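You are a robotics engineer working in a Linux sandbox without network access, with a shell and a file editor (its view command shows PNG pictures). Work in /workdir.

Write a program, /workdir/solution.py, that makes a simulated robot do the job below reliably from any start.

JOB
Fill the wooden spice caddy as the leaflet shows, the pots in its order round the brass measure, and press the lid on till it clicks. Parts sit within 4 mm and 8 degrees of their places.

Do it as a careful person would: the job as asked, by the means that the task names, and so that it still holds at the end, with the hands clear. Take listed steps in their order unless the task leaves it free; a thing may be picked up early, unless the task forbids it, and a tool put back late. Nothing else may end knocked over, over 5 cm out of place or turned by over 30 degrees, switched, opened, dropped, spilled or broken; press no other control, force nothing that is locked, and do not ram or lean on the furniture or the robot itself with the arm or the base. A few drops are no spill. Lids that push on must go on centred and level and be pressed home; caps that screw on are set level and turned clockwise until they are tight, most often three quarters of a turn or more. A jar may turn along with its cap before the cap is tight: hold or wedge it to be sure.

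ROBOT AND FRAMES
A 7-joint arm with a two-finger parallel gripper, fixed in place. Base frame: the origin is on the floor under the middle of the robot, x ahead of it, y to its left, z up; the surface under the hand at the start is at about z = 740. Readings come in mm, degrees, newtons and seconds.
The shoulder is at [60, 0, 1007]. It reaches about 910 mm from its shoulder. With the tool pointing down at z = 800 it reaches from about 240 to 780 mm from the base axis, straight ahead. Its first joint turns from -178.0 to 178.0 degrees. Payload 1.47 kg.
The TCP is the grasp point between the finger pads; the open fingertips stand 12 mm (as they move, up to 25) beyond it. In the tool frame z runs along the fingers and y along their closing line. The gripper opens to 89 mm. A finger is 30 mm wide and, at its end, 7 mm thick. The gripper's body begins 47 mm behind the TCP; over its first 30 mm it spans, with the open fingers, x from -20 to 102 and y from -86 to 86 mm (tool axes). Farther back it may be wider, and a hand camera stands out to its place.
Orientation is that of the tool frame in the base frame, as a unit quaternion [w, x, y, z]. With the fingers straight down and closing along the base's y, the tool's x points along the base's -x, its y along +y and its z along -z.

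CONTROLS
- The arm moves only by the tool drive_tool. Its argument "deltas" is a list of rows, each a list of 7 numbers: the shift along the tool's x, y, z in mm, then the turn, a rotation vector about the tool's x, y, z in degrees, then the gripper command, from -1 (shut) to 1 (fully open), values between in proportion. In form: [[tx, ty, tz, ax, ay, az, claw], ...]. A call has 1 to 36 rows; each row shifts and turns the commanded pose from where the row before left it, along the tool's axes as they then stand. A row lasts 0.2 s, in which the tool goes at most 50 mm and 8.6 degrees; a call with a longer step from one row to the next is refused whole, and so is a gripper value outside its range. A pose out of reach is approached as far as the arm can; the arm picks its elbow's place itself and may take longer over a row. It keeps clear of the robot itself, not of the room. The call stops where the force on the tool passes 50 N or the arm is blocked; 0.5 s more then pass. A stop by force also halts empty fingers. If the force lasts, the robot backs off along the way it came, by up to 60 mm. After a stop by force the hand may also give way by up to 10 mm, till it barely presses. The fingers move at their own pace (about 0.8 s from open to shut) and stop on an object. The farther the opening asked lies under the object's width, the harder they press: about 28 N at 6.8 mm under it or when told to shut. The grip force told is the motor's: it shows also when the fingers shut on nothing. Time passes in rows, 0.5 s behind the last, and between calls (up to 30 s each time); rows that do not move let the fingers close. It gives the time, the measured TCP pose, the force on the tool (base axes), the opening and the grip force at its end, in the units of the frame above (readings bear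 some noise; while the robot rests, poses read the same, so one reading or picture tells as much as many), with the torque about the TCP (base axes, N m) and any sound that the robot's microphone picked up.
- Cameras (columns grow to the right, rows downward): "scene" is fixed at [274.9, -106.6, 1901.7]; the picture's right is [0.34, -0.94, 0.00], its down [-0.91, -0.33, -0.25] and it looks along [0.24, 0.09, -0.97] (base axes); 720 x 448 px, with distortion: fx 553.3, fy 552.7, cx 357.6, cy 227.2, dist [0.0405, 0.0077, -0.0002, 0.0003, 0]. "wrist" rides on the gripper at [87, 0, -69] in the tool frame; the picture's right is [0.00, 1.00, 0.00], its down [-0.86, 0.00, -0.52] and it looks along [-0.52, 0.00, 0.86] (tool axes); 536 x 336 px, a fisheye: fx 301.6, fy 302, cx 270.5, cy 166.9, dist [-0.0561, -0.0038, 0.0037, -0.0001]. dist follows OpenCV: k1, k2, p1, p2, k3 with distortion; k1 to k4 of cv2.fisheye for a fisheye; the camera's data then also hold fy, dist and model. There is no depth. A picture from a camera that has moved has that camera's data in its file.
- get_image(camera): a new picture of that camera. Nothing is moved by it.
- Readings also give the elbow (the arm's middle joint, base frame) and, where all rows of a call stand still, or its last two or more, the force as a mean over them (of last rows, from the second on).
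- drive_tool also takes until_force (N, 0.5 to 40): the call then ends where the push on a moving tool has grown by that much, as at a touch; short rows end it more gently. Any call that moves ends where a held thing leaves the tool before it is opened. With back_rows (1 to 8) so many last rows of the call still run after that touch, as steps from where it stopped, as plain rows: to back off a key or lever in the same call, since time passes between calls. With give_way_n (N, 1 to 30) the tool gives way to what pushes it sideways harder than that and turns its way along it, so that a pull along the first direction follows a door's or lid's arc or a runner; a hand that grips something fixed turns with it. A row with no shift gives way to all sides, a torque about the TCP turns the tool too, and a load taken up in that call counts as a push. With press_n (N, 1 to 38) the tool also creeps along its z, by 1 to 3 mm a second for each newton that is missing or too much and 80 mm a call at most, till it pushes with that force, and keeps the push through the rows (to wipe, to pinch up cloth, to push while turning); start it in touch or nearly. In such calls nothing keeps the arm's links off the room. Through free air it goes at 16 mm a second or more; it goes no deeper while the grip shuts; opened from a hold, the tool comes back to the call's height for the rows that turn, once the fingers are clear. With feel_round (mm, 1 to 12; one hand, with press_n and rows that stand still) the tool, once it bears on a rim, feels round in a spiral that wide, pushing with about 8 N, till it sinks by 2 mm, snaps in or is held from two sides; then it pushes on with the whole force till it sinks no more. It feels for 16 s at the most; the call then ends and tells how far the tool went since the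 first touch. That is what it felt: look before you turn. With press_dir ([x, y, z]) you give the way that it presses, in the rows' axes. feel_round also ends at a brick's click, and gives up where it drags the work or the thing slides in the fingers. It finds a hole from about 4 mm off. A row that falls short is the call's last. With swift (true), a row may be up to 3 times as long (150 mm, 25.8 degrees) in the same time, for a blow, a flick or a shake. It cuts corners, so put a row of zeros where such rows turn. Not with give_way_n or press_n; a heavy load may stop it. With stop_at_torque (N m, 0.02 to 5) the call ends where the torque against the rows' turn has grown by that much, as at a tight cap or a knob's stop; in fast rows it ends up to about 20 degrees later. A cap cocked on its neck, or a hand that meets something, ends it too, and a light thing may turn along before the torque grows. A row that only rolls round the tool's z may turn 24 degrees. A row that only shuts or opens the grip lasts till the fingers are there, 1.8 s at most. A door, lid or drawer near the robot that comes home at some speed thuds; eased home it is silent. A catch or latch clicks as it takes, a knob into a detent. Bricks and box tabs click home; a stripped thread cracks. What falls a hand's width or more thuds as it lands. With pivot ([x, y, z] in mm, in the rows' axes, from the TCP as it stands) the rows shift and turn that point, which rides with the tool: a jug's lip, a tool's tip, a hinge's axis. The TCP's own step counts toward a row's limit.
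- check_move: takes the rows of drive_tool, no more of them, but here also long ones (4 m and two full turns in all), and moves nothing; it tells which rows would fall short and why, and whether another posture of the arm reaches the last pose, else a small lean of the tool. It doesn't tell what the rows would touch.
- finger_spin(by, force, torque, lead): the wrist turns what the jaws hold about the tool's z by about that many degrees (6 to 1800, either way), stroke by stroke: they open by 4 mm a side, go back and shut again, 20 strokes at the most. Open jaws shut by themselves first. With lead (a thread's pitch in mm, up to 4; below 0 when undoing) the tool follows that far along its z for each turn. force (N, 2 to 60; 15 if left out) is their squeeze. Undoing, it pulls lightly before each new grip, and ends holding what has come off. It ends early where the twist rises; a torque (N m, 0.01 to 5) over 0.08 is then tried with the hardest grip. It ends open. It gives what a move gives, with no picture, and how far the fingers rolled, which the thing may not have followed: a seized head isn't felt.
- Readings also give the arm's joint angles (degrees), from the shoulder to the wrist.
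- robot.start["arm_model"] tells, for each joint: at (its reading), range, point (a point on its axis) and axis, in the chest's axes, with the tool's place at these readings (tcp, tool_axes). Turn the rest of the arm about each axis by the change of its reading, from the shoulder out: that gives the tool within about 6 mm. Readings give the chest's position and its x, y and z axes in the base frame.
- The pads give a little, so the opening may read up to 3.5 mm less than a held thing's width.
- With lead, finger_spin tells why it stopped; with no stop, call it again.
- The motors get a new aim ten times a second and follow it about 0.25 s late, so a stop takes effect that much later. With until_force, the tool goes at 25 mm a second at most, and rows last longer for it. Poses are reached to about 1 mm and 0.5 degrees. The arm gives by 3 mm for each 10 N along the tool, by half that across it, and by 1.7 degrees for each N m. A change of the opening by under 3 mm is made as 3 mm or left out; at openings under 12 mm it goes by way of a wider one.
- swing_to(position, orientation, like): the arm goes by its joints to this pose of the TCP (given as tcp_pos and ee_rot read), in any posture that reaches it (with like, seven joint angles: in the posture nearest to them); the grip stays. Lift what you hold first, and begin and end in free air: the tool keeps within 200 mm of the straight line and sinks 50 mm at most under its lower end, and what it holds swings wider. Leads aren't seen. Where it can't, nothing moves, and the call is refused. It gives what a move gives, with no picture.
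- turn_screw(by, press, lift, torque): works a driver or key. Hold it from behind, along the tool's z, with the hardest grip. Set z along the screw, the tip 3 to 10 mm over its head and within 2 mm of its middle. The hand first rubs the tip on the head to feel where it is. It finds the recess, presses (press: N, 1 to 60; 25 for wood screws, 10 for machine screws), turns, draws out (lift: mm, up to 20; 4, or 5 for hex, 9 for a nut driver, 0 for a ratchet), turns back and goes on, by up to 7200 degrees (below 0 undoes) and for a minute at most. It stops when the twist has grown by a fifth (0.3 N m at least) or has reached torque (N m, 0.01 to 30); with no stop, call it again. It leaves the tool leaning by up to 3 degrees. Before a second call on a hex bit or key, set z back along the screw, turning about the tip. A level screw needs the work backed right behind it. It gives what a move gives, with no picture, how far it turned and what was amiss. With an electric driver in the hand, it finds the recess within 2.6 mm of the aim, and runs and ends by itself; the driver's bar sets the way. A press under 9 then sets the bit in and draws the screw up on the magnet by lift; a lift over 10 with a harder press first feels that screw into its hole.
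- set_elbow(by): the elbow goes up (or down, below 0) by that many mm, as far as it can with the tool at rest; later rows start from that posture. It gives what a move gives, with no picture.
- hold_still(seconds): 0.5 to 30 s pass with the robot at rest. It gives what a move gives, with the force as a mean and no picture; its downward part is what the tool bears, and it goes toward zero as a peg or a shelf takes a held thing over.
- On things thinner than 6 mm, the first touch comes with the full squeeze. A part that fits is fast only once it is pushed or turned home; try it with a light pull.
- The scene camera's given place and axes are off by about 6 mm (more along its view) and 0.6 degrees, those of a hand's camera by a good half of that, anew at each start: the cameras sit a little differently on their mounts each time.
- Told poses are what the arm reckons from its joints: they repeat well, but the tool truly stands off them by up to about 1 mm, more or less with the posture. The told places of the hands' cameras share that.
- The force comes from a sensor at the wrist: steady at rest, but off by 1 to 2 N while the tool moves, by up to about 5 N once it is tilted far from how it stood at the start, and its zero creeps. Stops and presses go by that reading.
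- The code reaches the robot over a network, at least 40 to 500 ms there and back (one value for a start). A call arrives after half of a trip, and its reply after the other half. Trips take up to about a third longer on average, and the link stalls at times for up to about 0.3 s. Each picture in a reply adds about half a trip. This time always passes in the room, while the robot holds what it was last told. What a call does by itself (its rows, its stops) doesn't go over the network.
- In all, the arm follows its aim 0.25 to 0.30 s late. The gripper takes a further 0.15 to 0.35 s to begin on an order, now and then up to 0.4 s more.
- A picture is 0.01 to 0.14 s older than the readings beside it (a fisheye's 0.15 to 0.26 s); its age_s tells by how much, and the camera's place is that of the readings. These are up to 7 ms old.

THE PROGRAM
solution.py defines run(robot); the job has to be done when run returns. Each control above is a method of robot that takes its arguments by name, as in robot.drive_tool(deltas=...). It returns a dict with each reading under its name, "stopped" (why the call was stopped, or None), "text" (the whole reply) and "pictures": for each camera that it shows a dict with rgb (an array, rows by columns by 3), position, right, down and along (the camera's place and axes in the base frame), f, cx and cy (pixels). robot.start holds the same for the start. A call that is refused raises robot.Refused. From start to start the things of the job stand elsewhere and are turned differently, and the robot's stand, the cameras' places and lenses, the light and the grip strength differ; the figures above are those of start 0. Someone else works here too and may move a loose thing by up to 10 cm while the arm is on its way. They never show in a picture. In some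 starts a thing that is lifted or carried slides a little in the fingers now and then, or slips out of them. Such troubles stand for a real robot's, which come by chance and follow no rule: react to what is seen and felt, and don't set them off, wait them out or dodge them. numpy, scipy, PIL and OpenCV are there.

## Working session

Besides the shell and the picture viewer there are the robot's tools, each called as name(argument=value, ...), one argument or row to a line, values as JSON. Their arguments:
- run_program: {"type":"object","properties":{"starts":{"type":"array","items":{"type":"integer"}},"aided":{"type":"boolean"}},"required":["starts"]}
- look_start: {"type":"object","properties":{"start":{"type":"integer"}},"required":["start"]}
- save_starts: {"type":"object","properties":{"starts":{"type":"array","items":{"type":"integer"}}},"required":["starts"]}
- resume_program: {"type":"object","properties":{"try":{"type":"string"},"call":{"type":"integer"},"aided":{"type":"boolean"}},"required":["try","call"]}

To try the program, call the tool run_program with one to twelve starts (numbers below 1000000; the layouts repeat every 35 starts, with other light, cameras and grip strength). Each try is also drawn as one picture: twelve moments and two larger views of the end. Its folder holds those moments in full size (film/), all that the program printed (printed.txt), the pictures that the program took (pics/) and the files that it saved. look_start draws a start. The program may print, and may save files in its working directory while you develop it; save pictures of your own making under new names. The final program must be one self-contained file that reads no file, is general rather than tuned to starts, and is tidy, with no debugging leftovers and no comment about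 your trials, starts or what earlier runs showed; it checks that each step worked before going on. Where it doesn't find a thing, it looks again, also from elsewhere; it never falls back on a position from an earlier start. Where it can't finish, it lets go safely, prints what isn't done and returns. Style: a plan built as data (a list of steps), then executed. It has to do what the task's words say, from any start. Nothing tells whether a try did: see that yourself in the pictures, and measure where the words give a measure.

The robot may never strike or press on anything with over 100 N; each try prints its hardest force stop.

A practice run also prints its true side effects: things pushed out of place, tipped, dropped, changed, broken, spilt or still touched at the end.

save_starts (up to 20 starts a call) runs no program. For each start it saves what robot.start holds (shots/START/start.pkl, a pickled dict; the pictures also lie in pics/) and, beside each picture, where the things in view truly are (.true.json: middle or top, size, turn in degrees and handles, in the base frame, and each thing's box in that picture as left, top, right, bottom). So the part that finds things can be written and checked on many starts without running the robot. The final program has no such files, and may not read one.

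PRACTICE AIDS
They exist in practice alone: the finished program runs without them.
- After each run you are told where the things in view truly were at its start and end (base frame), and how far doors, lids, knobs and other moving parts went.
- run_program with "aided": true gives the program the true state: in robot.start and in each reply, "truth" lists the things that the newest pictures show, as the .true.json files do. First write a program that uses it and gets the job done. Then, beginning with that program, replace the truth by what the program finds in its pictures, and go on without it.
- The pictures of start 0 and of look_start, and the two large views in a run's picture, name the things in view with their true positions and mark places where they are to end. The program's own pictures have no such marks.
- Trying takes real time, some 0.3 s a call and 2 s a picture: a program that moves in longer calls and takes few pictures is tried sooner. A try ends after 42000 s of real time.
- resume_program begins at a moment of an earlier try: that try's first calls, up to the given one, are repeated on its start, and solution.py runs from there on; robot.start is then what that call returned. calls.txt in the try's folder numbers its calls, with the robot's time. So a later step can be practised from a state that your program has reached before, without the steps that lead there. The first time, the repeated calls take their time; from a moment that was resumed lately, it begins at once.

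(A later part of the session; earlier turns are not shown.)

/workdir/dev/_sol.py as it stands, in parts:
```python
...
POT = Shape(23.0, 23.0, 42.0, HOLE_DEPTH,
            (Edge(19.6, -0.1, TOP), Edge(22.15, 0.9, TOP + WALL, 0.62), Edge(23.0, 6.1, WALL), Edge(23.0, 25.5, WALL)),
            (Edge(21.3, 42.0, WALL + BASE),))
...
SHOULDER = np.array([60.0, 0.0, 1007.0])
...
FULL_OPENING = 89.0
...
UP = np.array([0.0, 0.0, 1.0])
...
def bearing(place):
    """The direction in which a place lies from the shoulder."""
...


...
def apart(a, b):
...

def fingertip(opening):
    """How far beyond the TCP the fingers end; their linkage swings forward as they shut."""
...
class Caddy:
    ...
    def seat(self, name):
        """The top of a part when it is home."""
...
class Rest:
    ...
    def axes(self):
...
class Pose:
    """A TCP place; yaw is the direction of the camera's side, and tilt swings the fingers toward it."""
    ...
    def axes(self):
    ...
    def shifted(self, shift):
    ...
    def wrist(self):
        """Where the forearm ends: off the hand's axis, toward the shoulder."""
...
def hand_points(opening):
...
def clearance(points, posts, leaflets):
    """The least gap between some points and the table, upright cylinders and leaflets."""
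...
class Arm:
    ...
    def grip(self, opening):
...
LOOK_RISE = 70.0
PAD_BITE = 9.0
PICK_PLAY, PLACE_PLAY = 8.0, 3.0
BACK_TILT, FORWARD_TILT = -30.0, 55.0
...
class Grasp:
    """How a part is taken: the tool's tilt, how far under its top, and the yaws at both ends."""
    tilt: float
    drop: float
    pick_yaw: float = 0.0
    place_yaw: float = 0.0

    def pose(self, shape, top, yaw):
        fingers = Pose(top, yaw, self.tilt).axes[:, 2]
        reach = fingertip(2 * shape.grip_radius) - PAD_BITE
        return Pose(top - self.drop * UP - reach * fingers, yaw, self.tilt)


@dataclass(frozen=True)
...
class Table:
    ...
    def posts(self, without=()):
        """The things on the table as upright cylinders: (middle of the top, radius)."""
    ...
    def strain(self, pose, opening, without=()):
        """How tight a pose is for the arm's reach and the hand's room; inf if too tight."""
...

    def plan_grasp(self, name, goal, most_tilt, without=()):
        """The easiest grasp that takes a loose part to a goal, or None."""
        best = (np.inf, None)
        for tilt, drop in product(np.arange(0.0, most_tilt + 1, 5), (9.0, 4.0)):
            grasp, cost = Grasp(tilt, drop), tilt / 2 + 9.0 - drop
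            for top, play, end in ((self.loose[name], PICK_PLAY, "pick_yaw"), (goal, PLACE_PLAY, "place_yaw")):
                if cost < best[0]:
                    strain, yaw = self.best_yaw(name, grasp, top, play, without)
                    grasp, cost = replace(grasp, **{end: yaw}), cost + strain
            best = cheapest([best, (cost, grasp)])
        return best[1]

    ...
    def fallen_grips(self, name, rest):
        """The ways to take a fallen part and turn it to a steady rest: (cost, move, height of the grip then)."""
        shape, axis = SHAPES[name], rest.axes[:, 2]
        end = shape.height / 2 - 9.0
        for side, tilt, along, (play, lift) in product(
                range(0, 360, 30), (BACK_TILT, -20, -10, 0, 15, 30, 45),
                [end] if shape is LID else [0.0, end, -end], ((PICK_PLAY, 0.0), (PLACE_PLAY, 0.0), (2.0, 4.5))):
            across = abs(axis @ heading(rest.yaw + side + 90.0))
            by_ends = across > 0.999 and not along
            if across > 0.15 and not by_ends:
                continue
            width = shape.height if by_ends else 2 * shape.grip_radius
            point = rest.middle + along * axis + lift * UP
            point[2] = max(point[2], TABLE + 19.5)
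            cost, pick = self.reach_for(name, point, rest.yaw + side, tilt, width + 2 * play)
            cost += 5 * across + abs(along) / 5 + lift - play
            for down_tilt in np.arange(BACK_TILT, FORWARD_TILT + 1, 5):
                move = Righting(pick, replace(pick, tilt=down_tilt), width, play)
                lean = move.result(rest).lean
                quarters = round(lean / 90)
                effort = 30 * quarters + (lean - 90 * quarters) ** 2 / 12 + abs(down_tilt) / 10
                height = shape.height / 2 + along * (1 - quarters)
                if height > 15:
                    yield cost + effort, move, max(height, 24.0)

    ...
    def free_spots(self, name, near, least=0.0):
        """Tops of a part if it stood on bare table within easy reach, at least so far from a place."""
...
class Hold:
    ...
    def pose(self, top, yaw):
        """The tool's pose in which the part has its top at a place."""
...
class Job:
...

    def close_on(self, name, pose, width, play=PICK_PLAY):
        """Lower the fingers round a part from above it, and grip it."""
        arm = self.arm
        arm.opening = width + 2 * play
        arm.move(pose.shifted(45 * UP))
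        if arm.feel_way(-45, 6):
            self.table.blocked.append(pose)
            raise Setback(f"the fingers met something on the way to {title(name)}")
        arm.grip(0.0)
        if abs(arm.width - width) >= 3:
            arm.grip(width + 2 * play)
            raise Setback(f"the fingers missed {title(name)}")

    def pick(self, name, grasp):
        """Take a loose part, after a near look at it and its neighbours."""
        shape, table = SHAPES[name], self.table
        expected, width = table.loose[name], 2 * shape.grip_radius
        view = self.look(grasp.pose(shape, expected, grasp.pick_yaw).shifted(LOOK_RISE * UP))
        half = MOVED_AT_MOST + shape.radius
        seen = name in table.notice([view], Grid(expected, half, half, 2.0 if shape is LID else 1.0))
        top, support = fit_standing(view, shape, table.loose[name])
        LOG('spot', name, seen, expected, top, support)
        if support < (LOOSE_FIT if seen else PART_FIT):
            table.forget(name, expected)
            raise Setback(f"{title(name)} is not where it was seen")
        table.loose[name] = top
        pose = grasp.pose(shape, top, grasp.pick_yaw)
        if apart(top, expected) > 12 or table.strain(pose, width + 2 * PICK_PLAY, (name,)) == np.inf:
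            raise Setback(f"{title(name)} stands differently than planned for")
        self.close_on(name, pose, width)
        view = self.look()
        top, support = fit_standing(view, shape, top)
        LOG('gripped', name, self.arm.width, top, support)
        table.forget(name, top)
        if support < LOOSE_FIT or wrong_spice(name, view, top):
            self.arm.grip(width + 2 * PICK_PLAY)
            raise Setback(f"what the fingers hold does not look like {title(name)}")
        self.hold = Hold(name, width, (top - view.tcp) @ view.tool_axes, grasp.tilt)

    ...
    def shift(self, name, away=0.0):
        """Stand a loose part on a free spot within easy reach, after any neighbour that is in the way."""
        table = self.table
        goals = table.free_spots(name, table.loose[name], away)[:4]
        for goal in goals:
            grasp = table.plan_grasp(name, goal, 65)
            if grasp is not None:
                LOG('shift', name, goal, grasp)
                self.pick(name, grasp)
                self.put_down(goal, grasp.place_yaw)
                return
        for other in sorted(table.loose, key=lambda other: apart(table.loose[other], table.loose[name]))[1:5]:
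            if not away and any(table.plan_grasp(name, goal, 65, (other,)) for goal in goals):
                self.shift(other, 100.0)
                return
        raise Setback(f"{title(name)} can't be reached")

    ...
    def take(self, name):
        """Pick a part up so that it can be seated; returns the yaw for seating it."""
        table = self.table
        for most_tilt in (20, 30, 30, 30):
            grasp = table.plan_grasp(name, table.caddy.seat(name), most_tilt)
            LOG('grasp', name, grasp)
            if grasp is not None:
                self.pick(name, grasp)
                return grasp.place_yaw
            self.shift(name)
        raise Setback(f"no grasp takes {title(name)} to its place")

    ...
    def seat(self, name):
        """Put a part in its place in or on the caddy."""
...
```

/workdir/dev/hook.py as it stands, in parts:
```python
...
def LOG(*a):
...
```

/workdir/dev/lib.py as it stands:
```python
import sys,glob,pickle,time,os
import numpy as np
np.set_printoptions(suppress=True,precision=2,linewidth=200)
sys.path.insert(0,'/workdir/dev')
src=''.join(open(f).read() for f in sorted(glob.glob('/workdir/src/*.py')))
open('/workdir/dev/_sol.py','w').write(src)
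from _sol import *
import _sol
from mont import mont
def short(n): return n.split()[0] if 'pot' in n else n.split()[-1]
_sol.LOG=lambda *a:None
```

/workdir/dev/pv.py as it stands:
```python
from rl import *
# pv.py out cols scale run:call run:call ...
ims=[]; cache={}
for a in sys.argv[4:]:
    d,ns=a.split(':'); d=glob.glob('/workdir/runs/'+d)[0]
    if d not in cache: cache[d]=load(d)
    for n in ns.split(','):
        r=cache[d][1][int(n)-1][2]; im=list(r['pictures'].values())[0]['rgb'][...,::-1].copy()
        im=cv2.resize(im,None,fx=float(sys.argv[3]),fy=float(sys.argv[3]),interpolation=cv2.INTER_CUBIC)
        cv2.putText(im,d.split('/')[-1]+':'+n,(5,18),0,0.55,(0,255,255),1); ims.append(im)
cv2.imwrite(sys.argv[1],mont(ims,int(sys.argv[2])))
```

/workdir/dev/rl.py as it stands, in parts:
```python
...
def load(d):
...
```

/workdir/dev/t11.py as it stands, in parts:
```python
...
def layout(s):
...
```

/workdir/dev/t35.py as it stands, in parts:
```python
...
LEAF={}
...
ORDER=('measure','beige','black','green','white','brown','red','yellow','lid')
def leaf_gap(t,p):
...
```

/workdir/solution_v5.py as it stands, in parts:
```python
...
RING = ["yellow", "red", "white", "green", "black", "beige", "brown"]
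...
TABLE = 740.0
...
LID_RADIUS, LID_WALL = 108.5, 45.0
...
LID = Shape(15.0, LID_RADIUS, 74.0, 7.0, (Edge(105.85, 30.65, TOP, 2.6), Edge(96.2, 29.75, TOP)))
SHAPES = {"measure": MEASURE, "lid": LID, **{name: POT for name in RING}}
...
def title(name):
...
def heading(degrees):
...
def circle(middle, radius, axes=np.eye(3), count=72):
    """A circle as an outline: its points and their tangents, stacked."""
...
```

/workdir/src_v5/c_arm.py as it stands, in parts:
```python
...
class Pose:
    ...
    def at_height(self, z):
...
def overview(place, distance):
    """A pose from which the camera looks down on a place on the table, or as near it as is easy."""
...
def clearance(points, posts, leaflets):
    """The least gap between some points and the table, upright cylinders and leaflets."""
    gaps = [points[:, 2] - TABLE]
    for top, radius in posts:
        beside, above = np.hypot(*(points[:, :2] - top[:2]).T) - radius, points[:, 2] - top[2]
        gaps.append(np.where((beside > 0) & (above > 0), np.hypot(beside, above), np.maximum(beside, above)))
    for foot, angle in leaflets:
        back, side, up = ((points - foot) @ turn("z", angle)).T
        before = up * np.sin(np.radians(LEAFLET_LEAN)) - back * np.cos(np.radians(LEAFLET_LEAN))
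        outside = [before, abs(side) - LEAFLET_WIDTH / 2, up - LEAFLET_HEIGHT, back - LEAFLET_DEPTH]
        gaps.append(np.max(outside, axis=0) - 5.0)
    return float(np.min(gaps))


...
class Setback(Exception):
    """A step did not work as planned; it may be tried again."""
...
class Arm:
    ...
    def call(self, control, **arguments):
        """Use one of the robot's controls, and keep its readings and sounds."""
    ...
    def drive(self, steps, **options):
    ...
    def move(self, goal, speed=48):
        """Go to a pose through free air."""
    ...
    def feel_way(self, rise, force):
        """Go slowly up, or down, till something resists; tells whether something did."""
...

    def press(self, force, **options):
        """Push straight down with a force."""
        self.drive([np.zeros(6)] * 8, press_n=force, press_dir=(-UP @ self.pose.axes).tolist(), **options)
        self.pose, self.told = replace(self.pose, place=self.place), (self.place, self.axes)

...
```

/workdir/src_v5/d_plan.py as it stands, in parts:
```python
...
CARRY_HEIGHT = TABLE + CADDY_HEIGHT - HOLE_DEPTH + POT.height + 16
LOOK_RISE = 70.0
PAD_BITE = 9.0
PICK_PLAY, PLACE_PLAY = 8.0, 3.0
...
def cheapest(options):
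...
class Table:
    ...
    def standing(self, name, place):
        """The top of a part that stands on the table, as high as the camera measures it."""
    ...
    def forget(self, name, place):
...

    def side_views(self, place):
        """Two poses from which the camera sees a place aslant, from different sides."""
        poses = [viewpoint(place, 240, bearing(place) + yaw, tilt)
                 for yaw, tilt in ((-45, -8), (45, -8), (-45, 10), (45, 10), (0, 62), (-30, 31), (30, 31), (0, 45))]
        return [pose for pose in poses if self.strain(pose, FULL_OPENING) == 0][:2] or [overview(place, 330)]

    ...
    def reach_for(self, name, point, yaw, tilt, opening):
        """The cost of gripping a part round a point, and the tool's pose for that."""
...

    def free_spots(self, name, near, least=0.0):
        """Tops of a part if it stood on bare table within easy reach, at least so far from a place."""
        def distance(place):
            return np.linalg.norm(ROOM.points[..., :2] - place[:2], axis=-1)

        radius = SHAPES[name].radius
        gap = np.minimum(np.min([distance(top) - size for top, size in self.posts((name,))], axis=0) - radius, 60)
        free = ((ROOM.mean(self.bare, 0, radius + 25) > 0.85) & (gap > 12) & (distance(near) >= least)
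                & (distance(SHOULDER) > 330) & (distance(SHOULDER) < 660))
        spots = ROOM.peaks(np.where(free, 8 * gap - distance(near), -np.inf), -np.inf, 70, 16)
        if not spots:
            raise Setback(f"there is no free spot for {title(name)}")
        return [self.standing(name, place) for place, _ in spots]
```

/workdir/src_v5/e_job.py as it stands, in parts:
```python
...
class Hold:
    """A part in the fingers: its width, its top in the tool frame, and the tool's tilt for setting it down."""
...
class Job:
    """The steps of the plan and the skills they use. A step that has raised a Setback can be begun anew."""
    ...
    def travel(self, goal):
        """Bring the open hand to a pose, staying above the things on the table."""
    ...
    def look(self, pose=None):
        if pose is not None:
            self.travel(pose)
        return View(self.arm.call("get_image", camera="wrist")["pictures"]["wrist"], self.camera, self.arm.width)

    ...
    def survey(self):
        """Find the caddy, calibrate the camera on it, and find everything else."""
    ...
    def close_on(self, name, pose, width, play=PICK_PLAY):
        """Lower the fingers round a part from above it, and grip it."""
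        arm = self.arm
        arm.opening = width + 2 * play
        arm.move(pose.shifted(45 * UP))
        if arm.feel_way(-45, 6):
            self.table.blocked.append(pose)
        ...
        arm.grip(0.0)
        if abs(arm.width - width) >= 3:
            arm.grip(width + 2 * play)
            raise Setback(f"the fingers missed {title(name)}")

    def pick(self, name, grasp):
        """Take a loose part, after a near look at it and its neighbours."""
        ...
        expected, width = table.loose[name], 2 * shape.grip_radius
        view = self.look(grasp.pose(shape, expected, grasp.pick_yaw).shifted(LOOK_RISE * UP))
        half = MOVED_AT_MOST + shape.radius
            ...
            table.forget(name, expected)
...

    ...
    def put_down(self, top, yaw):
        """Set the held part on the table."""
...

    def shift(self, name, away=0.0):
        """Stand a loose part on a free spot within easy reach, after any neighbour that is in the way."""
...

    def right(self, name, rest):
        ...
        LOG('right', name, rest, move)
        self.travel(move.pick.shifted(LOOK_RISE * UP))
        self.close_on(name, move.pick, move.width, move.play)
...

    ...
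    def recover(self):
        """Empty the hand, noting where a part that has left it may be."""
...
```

```bash
cd /workdir/dev; cat > t37.py <<'E'
from t35 import *
import _sol
C=[(33,'white',836,253),(3,'white',895,307),(4,'white',872,179),(13,'white',919,227),(16,'yellow',821,170),(16,'yellow',916,179),(17,'white',823,254),(18,'brown',895,268),(27,'green',837,352),(29,'brown',878,147),(30,'black',894,220),(30,'black',835,195),(32,'green',878,331),(34,'white',884,188)]
for s,n,x,y in C:
    t=layout(s); t.leaflets=LEAF[s]
    for m in ORDER[:ORDER.index(n)]: t.loose.pop(m); t.seated.append(m)
    top=np.array([x,y,782.]); t.loose[n]=top; out=[]
    for play,bite,look,most in((8,9,70,65),(3,9,70,65),(3,4,70,65),(3,4,20,65),(3,4,20,80)):
        _sol.PAD_BITE=bite; best=(-99,)
        for tilt,drop,off in product(range(20,most+1,5),(9,4),range(-90,61,5)):
            p=Grasp(tilt,drop).pose(POT,top,bearing(top)+off)
            if min(p.slack,p.shifted(look*UP).slack)<3: continue
            r=min(clearance(p.place+hand_points(46.+2*play)@p.axes.T,t.posts((n,)),t.leaflets),clearance(p.wrist[None],[],t.leaflets)-50)
            best=max(best,(round(r,1),tilt,off))
        out.append(best)
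    print(s,n,round(apart(top,SHOULDER)),np.round(leaf_gap(t,top))-[23,0],*out)
E
time python3 t37.py
```

```text
33 white 816 [22. 48.] (1.2, 65, -50) (4.6, 65, -50) (8.1, 65, -55) (8.1, 65, -55) (8.3, 75, -50)
3 white 890 [174.  55.] (-99,) (-99,) (23.9, 55, 10) (23.9, 55, 10) (23.9, 55, 10)
4 white 831 [18. 61.] (-2.1, 65, -45) (1.1, 65, -45) (4.8, 65, -50) (4.8, 65, -50) (5.5, 70, -50)
13 white 888 [ 26. 135.] (-42.0, 60, -5) (-39.2, 60, -5) (-22.7, 65, -20) (-22.7, 65, -20) (-16.2, 80, -25)
16 yellow 780 [13. 67.] (-3.5, 65, -60) (-1.4, 65, -60) (2.8, 60, -65) (2.8, 60, -65) (3.6, 75, -60)
16 yellow 875 [ 22. 162.] (-16.9, 65, -30) (-13.3, 65, -30) (-11.9, 65, -30) (-11.9, 65, -30) (-9.8, 80, -30)
17 white 804 [19. 37.] (-0.7, 65, -55) (2.3, 65, -55) (5.0, 65, -55) (5.0, 65, -55) (5.7, 70, -55)
18 brown 877 [ 33. 107.] (-12.8, 65, -30) (-9.1, 65, -30) (-8.1, 65, -30) (-8.1, 65, -30) (-6.7, 80, -30)
27 green 853 [19. 49.] (-6.6, 65, -40) (-2.3, 65, -40) (-1.1, 65, -40) (-1.1, 65, -40) (-0.3, 75, -40)
29 brown 831 [14. 38.] (-6.0, 65, -45) (-2.9, 65, -45) (0.8, 65, -50) (0.8, 65, -50) (2.2, 75, -50)
30 black 863 [ 37. 104.] (0.5, 65, -35) (4.1, 65, -35) (5.7, 65, -35) (5.7, 65, -35) (6.6, 70, -35)
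30 black 799 [12. 45.] (-6.6, 65, -55) (-3.9, 65, -55) (-1.0, 65, -55) (-1.0, 65, -55) (-0.2, 70, -55)
32 green 882 [ 48. 102.] (-7.0, 65, -25) (-3.2, 65, -25) (-3.0, 65, -25) (-3.0, 65, -25) (2.8, 75, -30)
34 white 845 [19. 98.] (-1.7, 65, -45) (1.6, 65, -45) (4.0, 65, -45) (4.0, 65, -45) (4.8, 70, -45)
real	0m22.868s
user	0m22.978s
sys	0m0.076s
```

```bash
cd /workdir; python3 - <<'E'
def sub(f,a,b):
    s=open(f).read(); assert s.count(a)==1,(f,a,s.count(a)); open(f,'w').write(s.replace(a,b))
f='src/d_plan.py'
sub(f,'''PAD_BITE = 9.0
''','')
sub(f,'''    """How a part is taken: the tool's tilt, how far under its top, and the yaws at both ends."""
    tilt: float
    drop: float
    pick_yaw''','''    """How a part is taken, and the tool's yaws where it is picked up and set down.

    The pads touch it `drop` under its top and end `bite` beyond there; open, they clear it by `play`.
    """
    tilt: float
    drop: float
    bite: float = 9.0
    play: float = PICK_PLAY
    pick_yaw''')
sub(f,'''        reach = fingertip(2 * shape.grip_radius) - PAD_BITE
        return Pose(top - self.drop * UP - reach * fingers, yaw, self.tilt)

''','''        reach = fingertip(2 * shape.grip_radius) - self.bite
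        return Pose(top - self.drop * UP - reach * fingers, yaw, self.tilt)


def grasps(most_tilt, **fingers):
    return [Grasp(tilt, drop, **fingers) for tilt, drop in product(np.arange(0.0, most_tilt + 1, 5), (9.0, 4.0))]


UPRIGHT, LEANING, STRETCHED, SNUG = grasps(20), grasps(30), grasps(65), grasps(65, bite=4.5, play=PLACE_PLAY)

''')
sub(f,'''    def plan_grasp(self, name, goal, most_tilt, without=()):
        """The easiest grasp that takes a loose part to a goal, or None."""
        best = (np.inf, None)
        for tilt, drop in product(np.arange(0.0, most_tilt + 1, 5), (9.0, 4.0)):
            grasp, cost = Grasp(tilt, drop), tilt / 2 + 9.0 - drop
            for top, play, end in ((self.loose[name], PICK_PLAY, "pick_yaw"), (goal, PLACE_PLAY, "place_yaw")):
''','''    def plan_grasp(self, name, goal, options, without=()):
        """The easiest of some grasps that takes a loose part to a goal, or None."""
        best = (np.inf, None)
        for grasp in options:
            cost = grasp.tilt / 2 + 9.0 - grasp.drop
            for top, play, end in ((self.loose[name], grasp.play, "pick_yaw"), (goal, PLACE_PLAY, "place_yaw")):
''')
sub(f,"(BACK_TILT, -20, -10, 0, 15, 30, 45),","(BACK_TILT, -20, -10, 0, 15, 30, 45, 55, 65),")
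f='src/e_job.py'
sub(f,"def close_on(self, name, pose, width, play=PICK_PLAY):","def close_on(self, name, pose, width, play):")
sub(f,"table.strain(pose, width + 2 * PICK_PLAY, (name,)) == np.inf","table.strain(pose, width + 2 * grasp.play, (name,)) == np.inf")
sub(f,"self.close_on(name, pose, width)\n","self.close_on(name, pose, width, grasp.play)\n")
sub(f,"self.arm.grip(width + 2 * PICK_PLAY)","self.arm.grip(width + 2 * grasp.play)")
sub(f,'''        for goal in goals:
            grasp = table.plan_grasp(name, goal, 65)
''','''        for options, goal in product((STRETCHED, SNUG), goals):
            grasp = table.plan_grasp(name, goal, options)
''')
sub(f,"table.plan_grasp(name, goal, 65, (other,))","table.plan_grasp(name, goal, SNUG, (other,))")
sub(f,'''        for most_tilt in (20, 30, 30, 30):
            grasp = table.plan_grasp(name, table.caddy.seat(name), most_tilt)
''','''        for options in (UPRIGHT, LEANING, LEANING, LEANING):
            grasp = table.plan_grasp(name, table.caddy.seat(name), options)
''')
E
cd dev; cat > t38.py <<'E'
from t35 import *
import _sol
C=[(33,'white',836,253),(3,'white',895,307),(4,'white',872,179),(13,'white',919,227),(16,'yellow',821,170),(16,'yellow',916,179),(17,'white',823,254),(18,'brown',895,268),(27,'green',837,352),(29,'brown',878,147),(30,'black',894,220),(30,'black',835,195),(32,'green',878,331),(34,'white',884,188),
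(16,'yellow',866,184),(1,'white',869,322),(22,'green',908,132),(29,'brown',911,190),(20,'brown',900,217),(9,'white',876,-49),(7,'white',873,-93),(15,'green',819,-118),(10,'white',844,235),(11,'black',846,45),(18,'brown',848,273),(4,'white',822,259)]
for s,n,x,y in C:
    t=layout(s); t.leaflets=LEAF[s]
    for m in ORDER[:ORDER.index(n)]: t.loose.pop(m); t.seated.append(m)
    top=np.array([x,y,782.]); t.loose[n]=top; goal=t.free_spots(n,top)[0]
    g=t.plan_grasp(n,goal,STRETCHED) or t.plan_grasp(n,goal,SNUG)
    if not g: print(s,n,'none'); continue
    p=g.pose(POT,top,g.pick_yaw)
    c=lambda p,o: round(clearance(p.place+hand_points(o)@p.axes.T,[],t.leaflets),1)
    print(s,n,'tilt',g.tilt,'play',g.play,'off %d'%(g.pick_yaw-bearing(top)),'grip',c(p,46+2*g.play),'pre',c(p.shifted(45*UP),46+2*g.play),'look',c(p.shifted(70*UP),89.),'backed',[c(p.shifted(70*UP-b*p.axes[:,2]),89.) for b in(20,40)])
E
python3 t38.py
```

```text
33 white tilt 60.0 play 3.0 off -50 grip 5.9 pre 6.4 look 25.6 backed [43.3, 60.9]
3 white tilt 55.0 play 3.0 off 0 grip 18.6 pre 63.6 look 77.7 backed [77.1, 78.1]
4 white tilt 60.0 play 3.0 off -45 grip 2.8 pre 2.8 look 15.5 backed [32.7, 49.9]
13 white none
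16 yellow tilt 65.0 play 3.0 off -60 grip 1.6 pre 1.6 look 13.8 backed [28.6, 43.4]
16 yellow none
17 white tilt 60.0 play 3.0 off -55 grip 4.2 pre 9.8 look 37.5 backed [54.5, 71.4]
18 brown none
27 green none
29 brown none
30 black tilt 65.0 play 3.0 off -35 grip 5.5 pre 15.3 look 3.8 backed [10.0, 19.1]
30 black none
32 green none
34 white tilt 65.0 play 3.0 off -40 grip 2.0 pre 2.0 look -9.0 backed [0.4, 15.7]
16 yellow tilt 65.0 play 8.0 off -45 grip 6.3 pre 6.3 look -1.1 backed [8.6, 18.4]
1 white tilt 65.0 play 8.0 off -30 grip 3.6 pre 5.5 look -1.9 backed [6.0, 18.8]
22 green tilt 50.0 play 8.0 off -20 grip 8.4 pre 15.5 look 7.8 backed [15.4, 22.0]
29 brown tilt 60.0 play 8.0 off -20 grip 10.8 pre 24.8 look 17.6 backed [19.8, 27.7]
20 brown tilt 65.0 play 8.0 off -30 grip 6.5 pre 8.3 look 2.9 backed [19.7, 39.1]
9 white tilt 30.0 play 8.0 off -15 grip 9.0 pre 9.7 look 12.8 backed [16.6, 23.0]
7 white tilt 30.0 play 8.0 off 0 grip 19.3 pre 19.3 look 18.5 backed [27.8, 31.8]
15 green tilt 15.0 play 8.0 off 0 grip 12.9 pre 27.6 look 21.5 backed [23.2, 29.6]
10 white tilt 30.0 play 8.0 off 0 grip 15.5 pre 23.6 look 22.5 backed [33.7, 50.1]
11 black tilt 20.0 play 8.0 off 0 grip 9.3 pre 16.7 look 24.9 backed [39.5, 42.6]
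18 brown tilt 45.0 play 8.0 off -35 grip 7.9 pre 10.9 look 4.0 backed [15.4, 34.0]
4 white tilt 25.0 play 8.0 off 0 grip 21.0 pre 40.6 look 46.3 backed [50.9, 56.4]
```

```bash
cd /workdir; python3 - <<'E'
def sub(f,a,b):
    s=open(f).read(); assert s.count(a)==1,(f,a,s.count(a)); open(f,'w').write(s.replace(a,b))
f='src/d_plan.py'
sub(f,'''    def side_views(self, place):
''','''    def approach(self, pose):
        """A pose over a grip from which to look at it, drawn back where the open hand would graze a leaflet."""
        for back in (0, 20, 40):
            above = pose.shifted(LOOK_RISE * UP - back * pose.axes[:, 2])
            if clearance(above.place + hand_points(FULL_OPENING) @ above.axes.T, [], self.leaflets) > 10:
                break
        return above

    def side_views(self, place):
''')
f='src/c_arm.py'
sub(f,"np.max(outside, axis=0) - 5.0","np.max(outside, axis=0) - 3.0")
f='src/e_job.py'
sub(f,"view = self.look(grasp.pose(shape, expected, grasp.pick_yaw).shifted(LOOK_RISE * UP))","view = self.look(table.approach(grasp.pose(shape, expected, grasp.pick_yaw)))")
sub(f,"self.travel(move.pick.shifted(LOOK_RISE * UP))","self.travel(self.table.approach(move.pick))")
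sub(f,'''        arm.opening = width + 2 * play
        arm.move(pose''','''        arm.grip(width + 2 * play)
        arm.move(pose''')
E
grep -n "arm.move(arm.pose.shifted(LOOK_RISE" -B4 -A2 src/e_job.py; grep -n "def travel" -A14 src/e_job.py; cd dev; python3 t38.py | head -14; (time python3 t36.py 10) 2>&1 | head -14
```

```text
265-        """Open the fingers just clear of the held part, and lift them off it."""
266-        arm = self.arm
267-        arm.grip(self.hold.width + 2 * PLACE_PLAY)
268-        self.hold = None
269:        arm.move(arm.pose.shifted(LOOK_RISE * UP), 20)
270-        arm.grip(FULL_OPENING)
271-
64:    def travel(self, goal):
65-        """Bring the open hand to a pose, staying above the things on the table."""
66-        arm = self.arm
67-        if arm.pose.place[2] < TABLE + 110:
68-            with suppress(OutOfReach):
69-                arm.move(arm.pose.at_height(TABLE + 120), 20)
70-        if arm.opening < FULL_OPENING:
71-            arm.grip(FULL_OPENING)
72-        if arm.awkward:
73-            self.unwind()
74-        self.go(goal)
75-
76-    # ------------------------------------------------------------ looking
77-
78-    def look(self, pose=None):
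33 white tilt 65.0 play 8.0 off -50 grip 3.2 pre 3.5 look 22.5 backed [40.0, 57.6]
3 white tilt 55.0 play 3.0 off 0 grip 18.6 pre 63.6 look 79.7 backed [79.1, 80.1]
4 white tilt 60.0 play 3.0 off -45 grip 4.8 pre 4.8 look 17.5 backed [34.7, 51.9]
13 white none
16 yellow tilt 50.0 play 3.0 off -60 grip 1.5 pre 1.5 look 17.7 backed [32.8, 47.8]
16 yellow none
17 white tilt 60.0 play 3.0 off -55 grip 6.2 pre 11.8 look 39.5 backed [56.5, 73.4]
18 brown none
27 green none
29 brown tilt 65.0 play 3.0 off -50 grip 2.5 pre 11.1 look 38.9 backed [55.1, 71.4]
30 black tilt 65.0 play 8.0 off -35 grip 2.5 pre 13.4 look 4.4 backed [10.6, 19.7]
30 black none
32 green none
34 white tilt 65.0 play 3.0 off -40 grip 4.0 pre 4.0 look -7.0 backed [2.4, 17.7]
350 fail 10 moves [ 10 251  89]
1 5 white [845. 306.] r 843 yaw 94 leaf 21 post 125 False 
9 0 white [908. -91.] r 853 yaw 22 leaf 14 post 185 False 
11 5 black [845.  18.] r 786 yaw 104 leaf 10 post 81 False 
13 4 white [882. 350.] r 893 yaw 135 leaf 149 post 190 False 
18 5 brown [839. 266.] r 824 yaw -177 leaf 31 post 194 False 
20 9 brown [892. 219.] r 860 yaw 39 leaf 36 post 200 False 
29 3 green [729.  62.] r 672 yaw 101 leaf 88 post 9 False 
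30 3 black [892. 221.] r 861 yaw -151 leaf 38 post 135 False 
30 7 black [871. 226.] r 842 yaw 115 leaf 43 post 115 False 
31 3 white [864. 332.] r 870 yaw -134 leaf 149 post 125 False 

real	3m33.561s
user	6m54.156s
```

```bash
cd /workdir; cp -r src src_v6_snug; python3 - <<'E'
def sub(f,a,b):
    s=open(f).read(); assert s.count(a)==1,(f,a,s.count(a)); open(f,'w').write(s.replace(a,b))
f='src/d_plan.py'
sub(f,'''    def free_spots(self''','''    def plan_slide(self, name, place):
        """A pose with the shut fingertips on top of a part, and a free way along which to slide it nearer."""
        shape, side, best = SHAPES[name], bearing(place), (np.inf, None, None)
        touch = at_height(place, TABLE + LID_WALL) + (-85.0 if shape is LID else 6.0) * heading(side)
        foot = circle(at_height(place, TABLE + 14), shape.radius)[:, 0]
        for veer, offset, tilt in product(range(-75, 76, 15), range(-60, 61, 15), (20, 35, 50, 65)):
            way, pose = -SLIDE_LENGTH * heading(side + veer), Pose(touch, side + offset, tilt)
            pose = pose.shifted(pose.axes @ [15.0, 0.0, -fingertip(0.0)])
            swept = np.concatenate([foot + share * way for share in (0.3, 0.6, 1.0)])
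            room = clearance(swept, self.posts((name,)), self.leaflets)
            if room > 2:
                strain = sum(self.strain(pose.shifted(share * way), 0.0, (name,)) for share in (0, 1))
                best = cheapest([best, (strain - 2 * room + (abs(veer) + abs(offset) / 3 + tilt) / 10, pose, way)])
        if best[1] is None:
            raise Setback(f"{title(name)} can't be reached")
        return best[1:]

    def free_spots(self''')
sub(f,"LOOK_RISE = 70.0\n","LOOK_RISE, SLIDE_LENGTH = 70.0, 70.0\n")
f='src/c_arm.py'
sub(f,'''    def press(self, force, **options):
        """Push straight down with a force."""
        self.drive([np.zeros(6)] * 8, press_n=force, press_dir=(-UP @ self.pose.axes).tolist(), **options)
''','''    def press(self, force, way=np.zeros(3), **options):
        """Push straight down with a force, standing still or going slowly along a way."""
        count = 24 if way.any() else 8
        steps = [np.r_[way / count @ self.pose.axes, 0, 0, 0]] * count
        self.drive(steps, press_n=force, press_dir=(-UP @ self.pose.axes).tolist(), **options)
''')
f='src/e_job.py'
sub(f,'''    def shift(self, name, away=0.0):''','''    def slide(self, name, place):
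        """Draw a part that can't be gripped where it is toward the robot, with the fingertips on its top."""
        arm, table = self.arm, self.table
        pose, way = table.plan_slide(name, place)
        LOG('slide', name, place, pose, way)
        self.travel(table.approach(pose))
        arm.grip(0.0)
        arm.move(pose.shifted(15 * UP), 20)
        table.forget(name, place)
        if arm.feel_way(-27, 3):
            LOG('touch', arm.place - pose.place, arm.state['wrist_force'])
            arm.press(FORCE[0], way)
            LOG('slid', arm.place - pose.place, arm.state['wrist_force'])
            table.forget(name, place + way)
        arm.move(arm.pose.shifted(LOOK_RISE * UP), 20)

    def shift(self, name, away=0.0):''')
E
cat > dev/x10.py <<'E'


FORCE=[8]
def run(robot):
    job=Job(robot); job.survey(); t=job.table; arm=job.arm
    def truth(name):
        for cam in('wrist','scene'):
            T=[x for x in arm.call("get_image", camera=cam).get('truth', []) if name in x['name'].split()[:1] + x['name'].split()[-1:]]
            if T: return np.array(T[0]['centre']),T[0]['tilt'],T[0]['yaw']
    far=sorted(RING,key=lambda n:-apart(t.loose[n],SHOULDER))
    for name,force in zip(far[:2]+['lid'],(8,5,8)):
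        FORCE[0]=force; p=t.loose[name]
        try:
            job.slide(name,p); job.travel(overview(p,330)); r=truth(name)
            LOG('RESULT',name,force,r[0]-p,r[1]); t.loose[name]=t.standing(name,r[0])
        except Setback as e: LOG('SETBACK',e)
    FORCE[0]=8
    for name,yaw in zip(far[-3:],(0,45,90)):
        try:
            p=t.loose[name]; spot=t.free_spots(name,SHOULDER+640*heading(bearing(t.caddy.top)+22))[0]
            best=cheapest([t.reach_for(name,p-21*UP,bearing(p)+o,-30,62) for o in range(-60,61,20)])[1]
            job.travel(t.approach(best)); job.close_on(name,best,46,8)
            down=t.reach_for(name,at_height(spot,TABLE+24),bearing(spot)+yaw,58,52)[1]
            job.hold=Hold(name,46,(spot-down.place)@down.axes,58); arm.move(best.shifted(70*UP),20); job.put_down(spot,down.yaw)
            job.travel(overview(spot,330)); r=truth(name); LOG('LAID',name,yaw,r); t.forget(name,r[0])
            job.slide(name,r[0]); job.travel(overview(spot,330)); q=truth(name)
            LOG('RESULT lying',name,yaw,q[0]-r[0],q[1],q[2]-r[2]); t.loose[name]=t.standing(name,q[0])
        except Setback as e:
            LOG('SETBACK',e)
            with suppress(Setback): job.recover()
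E
python3 dev/exp.py dev/x10.py
```

```text
(no output)
```

run_program(
  starts=[22,13,21],
  aided=true,
)

```text
start 22: the program ran to its end; ended at 287 s after 127 calls; force stops 0; side effects: none; picture: runs/027_start22/film.png
truly, at the start (base frame, mm): round wooden spice caddy middle [693.0, -97.0, 757.0], turned -90.0 degrees; yellow turmeric pot middle [780.0, 180.0, 761.0], turned 24.0 degrees; red chilli pot middle [544.0, 88.0, 761.0], turned 79.0 degrees; white salt pot middle [589.0, 194.0, 761.0], turned -75.0 degrees; green fennel pot middle [908.0, 132.0, 761.0], turned 180.0 degrees; black mustard pot middle [678.0, 111.0, 761.0], turned 36.0 degrees; beige coriander pot middle [394.0, -9.0, 761.0], turned -62.0 degrees; brown cumin pot middle [683.0, 259.0, 761.0], turned 150.0 degrees; brass measure middle [515.0, 10.0, 760.0], turned 3.0 degrees; wooden window lid middle [624.0, -422.0, 777.0], turned -147.0 degrees
truly, at the end (base frame, mm): round wooden spice caddy middle [693.0, -97.0, 757.0], turned -90.0 degrees; yellow turmeric pot middle [714.0, 164.0, 761.0], turned 24.0 degrees; red chilli pot middle [563.0, 222.0, 763.0], turned 157.0 degrees; white salt pot middle [540.0, 165.0, 763.0], turned -71.0 degrees; green fennel pot middle [840.0, 121.0, 761.0], turned 180.0 degrees; black mustard pot middle [678.0, 111.0, 761.0], turned 36.0 degrees; beige coriander pot middle [546.0, 70.0, 762.0], turned -173.0 degrees; brown cumin pot middle [683.0, 259.0, 761.0], turned 150.0 degrees; brass measure middle [515.0, 10.0, 760.0], turned 3.0 degrees; wooden window lid middle [546.0, -415.0, 777.0], turned -140.0 degrees; blue guide ring middle [595.0, 380.0, 745.0], turned -134.0 degrees; white studded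 wheel middle [685.0, 380.0, 747.0], turned 141.0 degrees; red guide ring middle [780.0, 370.0, 745.0], turned 90.0 degrees

start 13: the program ran to its end; ended at 311 s after 132 calls; force stops 1, the hardest at 50 N; side effects: none; picture: runs/027_start13/film.png
truly, at the start (base frame, mm): round wooden spice caddy middle [643.0, -15.0, 757.0], turned -87.0 degrees; yellow turmeric pot middle [549.0, 244.0, 761.0], turned 26.0 degrees; red chilli pot middle [443.0, 264.0, 761.0], turned 88.0 degrees; white salt pot middle [868.0, 309.0, 761.0], turned -54.0 degrees; green fennel pot middle [376.0, 340.0, 761.0], turned -78.0 degrees; black mustard pot middle [426.0, 102.0, 761.0], turned -60.0 degrees; beige coriander pot middle [639.0, 196.0, 761.0], turned 106.0 degrees; brown cumin pot middle [647.0, 326.0, 761.0], turned 42.0 degrees; brass measure middle [417.0, -40.0, 760.0], turned -6.0 degrees; wooden window lid middle [505.0, -332.0, 777.0], turned -46.0 degrees
truly, at the end (base frame, mm): round wooden spice caddy middle [643.0, -15.0, 757.0], turned -87.0 degrees; yellow turmeric pot middle [549.0, 244.0, 761.0], turned 26.0 degrees; red chilli pot middle [486.0, 128.0, 763.0], turned 113.0 degrees; white salt pot middle [806.0, 286.0, 761.0], turned -54.0 degrees; green fennel pot middle [410.0, 309.0, 763.0], turned -10.0 degrees; black mustard pot middle [514.0, 360.0, 763.0], turned 39.0 degrees; beige coriander pot middle [639.0, 196.0, 761.0], turned 106.0 degrees; brown cumin pot middle [588.0, 294.0, 761.0], turned 42.0 degrees; brass measure middle [417.0, -40.0, 760.0], turned -6.0 degrees; wooden window lid middle [463.0, -296.0, 777.0], turned -44.0 degrees; blue guide ring middle [545.0, 480.0, 745.0], turned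 -134.0 degrees; white studded wheel middle [635.0, 480.0, 747.0], turned 141.0 degrees; white studded wheel middle [555.0, 570.0, 747.0], turned 107.0 degrees; black spacer middle [640.0, 570.0, 745.0], turned 158.0 degrees; red guide ring middle [730.0, 470.0, 745.0], turned 90.0 degrees; beech handle middle [715.0, 565.0, 776.0], turned 90.0 degrees

start 21: the program ran to its end; ended at 299 s after 128 calls; force stops 0; side effects: none; picture: runs/027_start21/film.png
truly, at the start (base frame, mm): round wooden spice caddy middle [611.0, -405.0, 757.0], turned -88.0 degrees; yellow turmeric pot middle [513.0, -174.0, 761.0], turned 5.0 degrees; red chilli pot middle [416.0, -225.0, 761.0], turned -132.0 degrees; white salt pot middle [674.0, -214.0, 761.0], turned 59.0 degrees; green fennel pot middle [692.0, -9.0, 761.0], turned -162.0 degrees; black mustard pot middle [568.0, -33.0, 761.0], turned 2.0 degrees; beige coriander pot middle [823.0, -49.0, 761.0], turned -58.0 degrees; brown cumin pot middle [656.0, -123.0, 761.0], turned -13.0 degrees; brass measure middle [364.0, -507.0, 760.0], turned -106.0 degrees; wooden window lid middle [654.0, -654.0, 777.0], turned 91.0 degrees
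truly, at the end (base frame, mm): round wooden spice caddy middle [611.0, -405.0, 757.0], turned -88.0 degrees; yellow turmeric pot middle [564.0, -44.0, 763.0], turned 128.0 degrees; red chilli pot middle [479.0, -161.0, 763.0], turned -21.0 degrees; white salt pot middle [610.0, -192.0, 761.0], turned 60.0 degrees; green fennel pot middle [692.0, -9.0, 761.0], turned -162.0 degrees; black mustard pot middle [494.0, -64.0, 763.0], turned -98.0 degrees; beige coriander pot middle [754.0, -45.0, 761.0], turned -58.0 degrees; brown cumin pot middle [656.0, -123.0, 761.0], turned -13.0 degrees; brass measure middle [364.0, -507.0, 760.0], turned -106.0 degrees; wooden window lid middle [607.0, -639.0, 777.0], turned 102.0 degrees; blue guide ring middle [545.0, 80.0, 745.0], turned -134.0 degrees; white studded wheel middle [635.0, 80.0, 747.0], turned 141.0 degrees; red guide ring middle [730.0, 70.0, 745.0], turned 90.0 degrees; white studded wheel middle [555.0, 170.0, 747.0], turned 107.0 degrees; black spacer middle [640.0, 170.0, 745.0], turned 158.0 degrees; beech handle middle [715.0, 165.0, 776.0], turned 90.0 degrees
```

```bash
cd /workdir; for d in runs/027_*; do echo == $d; grep -v " calib \| loose \| down " $d/log.txt | cut -c1-200; done
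```

```text
== runs/027_start13
#18 slide white [870.   312.   782.42] ([861.   308.53 808.85] 21.07 65) [-65.32 -25.16  -0.  ]
#24 touch [-0.1  -0.03 -0.65] (0.70 0.00 1.00)
#25 slid [-62.3  -23.03  -1.45] (3.30 1.80 7.20)
#30 RESULT white 8 [-64.   -26.   -21.42] 0
#30 slide brown [648.   326.   782.42] ([658.32 331.72 812.93] 29.00 20) [-61.22 -33.94  -0.  ]
#30 unwind (1.60 47.70 53.00 72.90 106.00 -49.60 -119.90) ([689.69 258.39 954.56] 10.53 42.00)
#36 touch [ 0.48  0.08 -1.23] (0.50 0.00 0.60)
#37 slid [-58.52 -32.42  -1.43] (1.70 1.30 4.60)
#42 RESULT brown 5 [-60.   -32.   -21.42] 0
#42 slide lid [ 506.   -328.    814.42] ([ 442.2  -281.08  812.93] -36.33 20) [-56.39  41.47  -0.  ]
#46 touch [ 0.5  -0.92  0.77] (-0.30 0.10 0.70)
#47 slid [-50.6   37.78   0.47] (3.50 -2.40 6.70)
#52 RESULT lid 8 [-43.    32.   -37.42] 0
#52 unwind (25.50 -18.50 -65.70 138.70 -11.00 19.10 -16.20) ([ 463.37 -314.01  964.86] -18.17 32.63)
#68 LAID red 0 ([531. 140. 762.] 88 111.00)
#68 slide red [531. 140. 762.] ([542.31 143.36 812.93] 16.55 20) [-68.08  16.28  -0.  ]
#68 unwind (-31.00 -26.00 49.70 144.30 31.00 27.90 -11.90) ([501.35 136.1  967.71] 8.33 28.09)
#74 touch [0.49 0.04 1.47] (0.00 0.00 0.50)
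#75 slid [-69.31  17.14 -18.73] (0.20 -0.10 0.10)
#79 RESULT lying red 0 [-45. -12.   1.] 90 2.00
#92 unwind (-13.70 18.50 38.60 130.80 88.20 37.70 -138.30) ([486.46 318.07 860.  ] 82.63 58)
#96 LAID green 45 ([486. 329. 763.] 90 -7.00)
#96 slide green [486. 329. 763.] ([495.34 336.21 812.93] 37.68 20) [-55.4  -42.79  -0.  ]
#100 touch [0.26 0.59 1.97] (0.70 0.10 0.00)
#101 slid [-51.24 -39.91 -43.53] (3.90 1.90 7.20)
#107 RESULT lying green 45 [-76. -20.   0.] 91 -3.00
#119 unwind (-7.50 51.30 38.00 84.90 27.50 71.90 -119.20) ([521.6  360.67 856.3 ] 129.18 58)
#123 LAID black 90 ([515. 371. 763.] 90 39.00)
#123 slide black [515. 371. 763.] ([524.14 378.46 812.93] 39.19 20) [-40.95 -56.77  -0.  ]
#127 touch [ 0.76 -0.36  1.17] (0.50 0.50 0.40)
#128 STOP stopped in row 12: the force on the tool passed its limit at 50 N (the readings are from after the stop); the commanded pose is now the measured one
#128 slid [-16.94 -24.96  -1.93] (0.40 -0.20 0.40)
#132 RESULT lying black 90 [ -1. -11.   0.] 90 0.00
== runs/027_start21
#8 unwind (-16.70 -18.40 -41.70 121.40 6.70 44.50 -36.20) ([ 336.26 -433.26 1094.68] -27.47 32.78)
#20 slide beige [826.   -46.   781.79] ([837.78 -46.71 812.93] -3.44 20) [-69.87   4.2   -0.  ]
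#24 touch [ 0.52  0.61 -3.13] (0.30 0.50 0.50)
#25 slid [-65.68   4.51  -3.13] (2.70 0.20 7.60)
#30 RESULT beige 8 [-72.     1.   -20.79] 0
#30 slide white [ 674.   -212.    781.79] ([ 685.15 -215.85  812.93] -19.05 20) [-66.17  22.85  -0.  ]
#34 touch [ 0.95  0.05 -3.13] (0.30 0.50 0.50)
#35 slid [-63.05  22.65  -3.13] (0.70 0.90 5.40)
#40 RESULT white 5 [-64.    20.   -20.79] 0
#40 slide lid [ 656.   -650.    813.79] ([ 597.46 -586.15  813.48] -47.48 35) [-69.93   3.03  -0.  ]
#44 touch [ 0.94 -0.45 -0.18] (0.30 0.40 0.80)
#45 slid [-65.26   2.15  -0.58] (4.80 -0.40 7.90)
#50 RESULT lid 8 [-49.    11.   -36.79] 0
#63 unwind (-69.80 49.60 70.60 154.10 25.10 -64.40 -52.60) ([548.1  -74.19 860.  ] -8.64 58)
#67 LAID black 0 ([561. -74. 763.] 90 -98.00)
#67 slide black [561. -74. 763.] ([572.67 -75.72 812.93] -8.40 20) [-69.25  10.23  -0.  ]
#71 touch [0.13 0.52 0.17] (0.50 0.50 0.60)
#72 slid [-64.87   9.72   0.27] (2.80 0.20 7.10)
#77 RESULT lying black 0 [-67.  10.   0.] 90 0.00
#90 unwind (-60.20 18.70 43.30 131.90 88.00 36.30 -138.80) ([584.88 -47.85 860.  ] 40.72 58)
#94 LAID yellow 45 ([593. -37. 762.] 88 129.00)
#94 slide yellow [593. -37. 762.] ([604.77 -37.82 812.93] -3.97 20) [-66.2   22.76  -0.  ]
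#98 touch [ 0.63 -0.08 -0.43] (0.00 0.80 0.90)
#99 slid [-65.07  24.02 -19.23] (0.10 0.90 0.60)
#103 RESULT lying yellow 45 [-29.  -7.   1.] 90 -1.00
#118 LAID red 90 ([ 510. -172.  762.] 92 -20.00)
#118 slide red [ 510. -172.  762.] ([ 521.02 -176.21  812.93] -20.92 20) [-65.39  24.99  -0.  ]
#122 touch [ 0.38  1.01 -1.13] (0.60 0.80 0.80)
#123 slid [-63.02  24.51  -7.43] (-0.40 1.60 7.70)
#128 RESULT lying red 90 [-31.  11.   1.] 90 -1.00
== runs/027_start22
#18 slide green [908.   132.   781.82] ([905.09 131.55 812.08] 8.85 50) [-69.17 -10.77  -0.  ]
#22 touch [ 0.21 -0.25 -2.68] (-0.10 -1.20 2.20)
#23 slid [-67.19 -11.15  -2.78] (2.70 -0.80 7.70)
#28 RESULT green 8 [-68.   -11.   -20.82] 0
#28 slide yellow [782.   180.   781.82] ([793.45 182.85 812.93] 14.00 20) [-67.92 -16.93  -0.  ]
#32 touch [ 0.35 -0.25 -2.73] (-0.10 -0.10 1.00)
#33 slid [-64.85 -15.35  -2.83] (2.20 -0.30 5.70)
#38 RESULT yellow 5 [-68.   -16.   -20.82] 0
#38 slide lid [ 626.   -422.    813.82] ([ 562.5  -374.66  812.93] -36.71 20) [-56.12  41.84  -0.  ]
#42 touch [ 0.1  -0.34  0.27] (-0.30 -0.30 1.40)
#43 slid [-52.4   38.46   0.37] (2.80 -2.20 7.40)
#48 RESULT lid 8 [-80.     7.   -36.82] 0
#61 unwind (-29.50 42.60 58.50 141.20 24.30 -53.00 -45.20) ([592.61 182.11 860.  ] 18.88 58)
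#65 LAID white 0 ([603. 187. 763.] 90 -71.00)
#65 slide white [603. 187. 763.] ([614.16 190.84 812.93] 19.00 20) [-66.19 -22.79  -0.  ]
#69 touch [ 0.04 -0.34  0.37] (-0.20 0.00 0.80)
#70 slid [-61.76 -21.54   0.67] (2.70 0.70 7.00)
#75 RESULT lying white 0 [-63. -22.   0.] 90 0.00
#87 unwind (-46.80 45.30 69.70 125.80 58.10 12.00 -123.10) ([574.28 252.56 858.7 ] 72.01 58)
#91 LAID red 45 ([577. 263. 763.] 90 162.00)
#91 slide red [577. 263. 763.] ([587.52 268.35 812.93] 26.96 20) [-62.39 -31.74  -0.  ]
#91 unwind (-35.50 -9.90 64.80 136.20 -3.40 15.80 20.80) ([529.58 252.37 963.82] 13.50 33.89)
#97 touch [0.18 0.15 0.77] (0.30 0.00 0.20)
#98 slid [-61.12 -31.35 -21.13] (0.10 0.00 -0.20)
#102 RESULT lying red 45 [-14. -41.   0.] 90 -5.00
#117 LAID beige 90 ([584.  74. 763.] 90 9.00)
#117 slide beige [584.  74. 763.] ([595.68  75.65 812.93] 8.04 20) [-69.31  -9.79  -0.  ]
#121 touch [ 0.62 -0.35 -0.23] (0.30 -0.40 0.70)
#122 slid [-67.48  -9.65  -8.23] (-1.30 -1.00 6.60)
#127 RESULT lying beige 90 [-38.  -4.  -1.] 88 -182.00
```

```bash
cd /workdir/dev; python3 - <<'E'
from rl import *
s,c=load('../runs/027_start13')
for i in range(120,131):
    n,k,r=c[i]
    if 'tcp_pos' in r: print(i+1,n,len(k.get('deltas',[])),r['t'],r['tcp_pos'],r['wrist_force'],r['moment'],r['joint angles'],r['elbow'],r.get('heard'),(r['stopped'] or '')[:50])
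print(c[127][2]['text'][:600])
E
python3 pv.py ../viz/a.png 2 1.2 027_start13:123,132
```

```text
121 swing_to 0 289.1 [470.5, 319.0, 1029.3] [0.5, 0.3, 0.0] [-0.04, 0.07, 0.0] [31.6, 0.2, 6.2, 109.2, 0.1, 60.7, -0.4] [102.1, 33.0, 1300.1] None 
122 drive_tool 7 291.2 [466.4, 353.6, 963.3] [0.7, 0.6, 0.0] [-0.07, 0.09, -0.02] [30.1, -2.5, 12.2, 132.4, -33.7, 21.8, 51.2] [88.0, 28.8, 1302.0] None 
124 drive_tool 6 294.9 [524.2, 378.4, 883.9] [0.2, 0.4, -0.2] [-0.05, 0.02, 0.01] [29.4, 18.3, 10.1, 115.7, -6.3, 26.0, 4.4] [177.8, 77.1, 1269.0] None 
125 drive_tool 1 296.9 [524.1, 378.3, 884.0] [0.2, 0.5, -0.3] [-0.07, 0.02, -0.01] [29.4, 18.3, 10.1, 115.7, -6.4, 26.0, 4.5] [177.8, 77.1, 1269.0] None 
126 drive_tool 6 298.8 [524.1, 378.3, 827.6] [0.6, 0.2, -0.3] [-0.02, 0.07, 0.02] [31.2, 24.5, 7.9, 117.0, -9.6, 18.8, 7.1] [200.9, 94.0, 1252.0] None 
127 drive_tool 10 301.1 [524.9, 378.1, 814.1] [0.5, 0.5, 0.4] [-0.07, 0.07, 0.0] [31.5, 26.2, 7.3, 117.0, -10.1, 17.1, 7.5] [207.1, 98.0, 1247.3] None stopped in row 8: the force on the tool changed by
128 drive_tool 24 304.1 [507.2, 353.5, 811.0] [0.4, -0.2, 0.4] [-0.03, 0.05, 0.01] [29.9, 22.5, 7.7, 123.8, -9.8, 14.1, 6.7] [195.3, 85.8, 1257.7] None stopped in row 12: the force on the tool passed it
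129 drive_tool 7 306.3 [507.1, 353.1, 881.8] [0.3, 0.3, 0.0] [-0.04, 0.05, 0.01] [26.8, 13.8, 11.5, 122.5, -4.7, 23.8, 2.1] [162.0, 63.2, 1279.1] None 
130 drive_tool 1 308.2 [507.1, 353.3, 881.0] [0.2, 0.4, -0.1] [-0.06, 0.02, 0.0] [26.9, 13.9, 11.4, 122.4, -4.8, 23.9, 2.2] [163.0, 64.0, 1279.0] None 
131 drive_tool 6 310.1 [466.8, 353.3, 963.1] [0.3, 0.3, -0.3] [-0.03, 0.02, -0.01] [35.8, -2.4, 6.5, 132.4, -34.8, 21.7, 52.0] [89.1, 28.2, 1301.9] None 
t: 304.1
tcp_pos: [507.2, 353.5, 811.0]
ee_rot: [-0.055, 0.929, 0.328, 0.164]
wrist_force: [0.4, -0.2, 0.4]
moment: [-0.03, 0.05, 0.01]
gripper_width: 0.0
grip_force: 23.2
joint angles: [29.9, 22.5, 7.7, 123.8, -9.8, 14.1, 6.7]
elbow: [195.3, 85.8, 1257.7]
joints allow a turn about the tool's z of: [220.0, -220.0]
chest position: [0.1, -0.0, 1007.1]
chest axes: [[1.0, 0.0, 0.0], [0.0, 1.0, 0.0], [0.0, 0.0, 1.0]]
stops so far: 1, the hardest at 50 N
stopped in row 12: the force on the tool passed its limit at 50 N (the readings are from after the stop); the commanded pose is now the measured on
```

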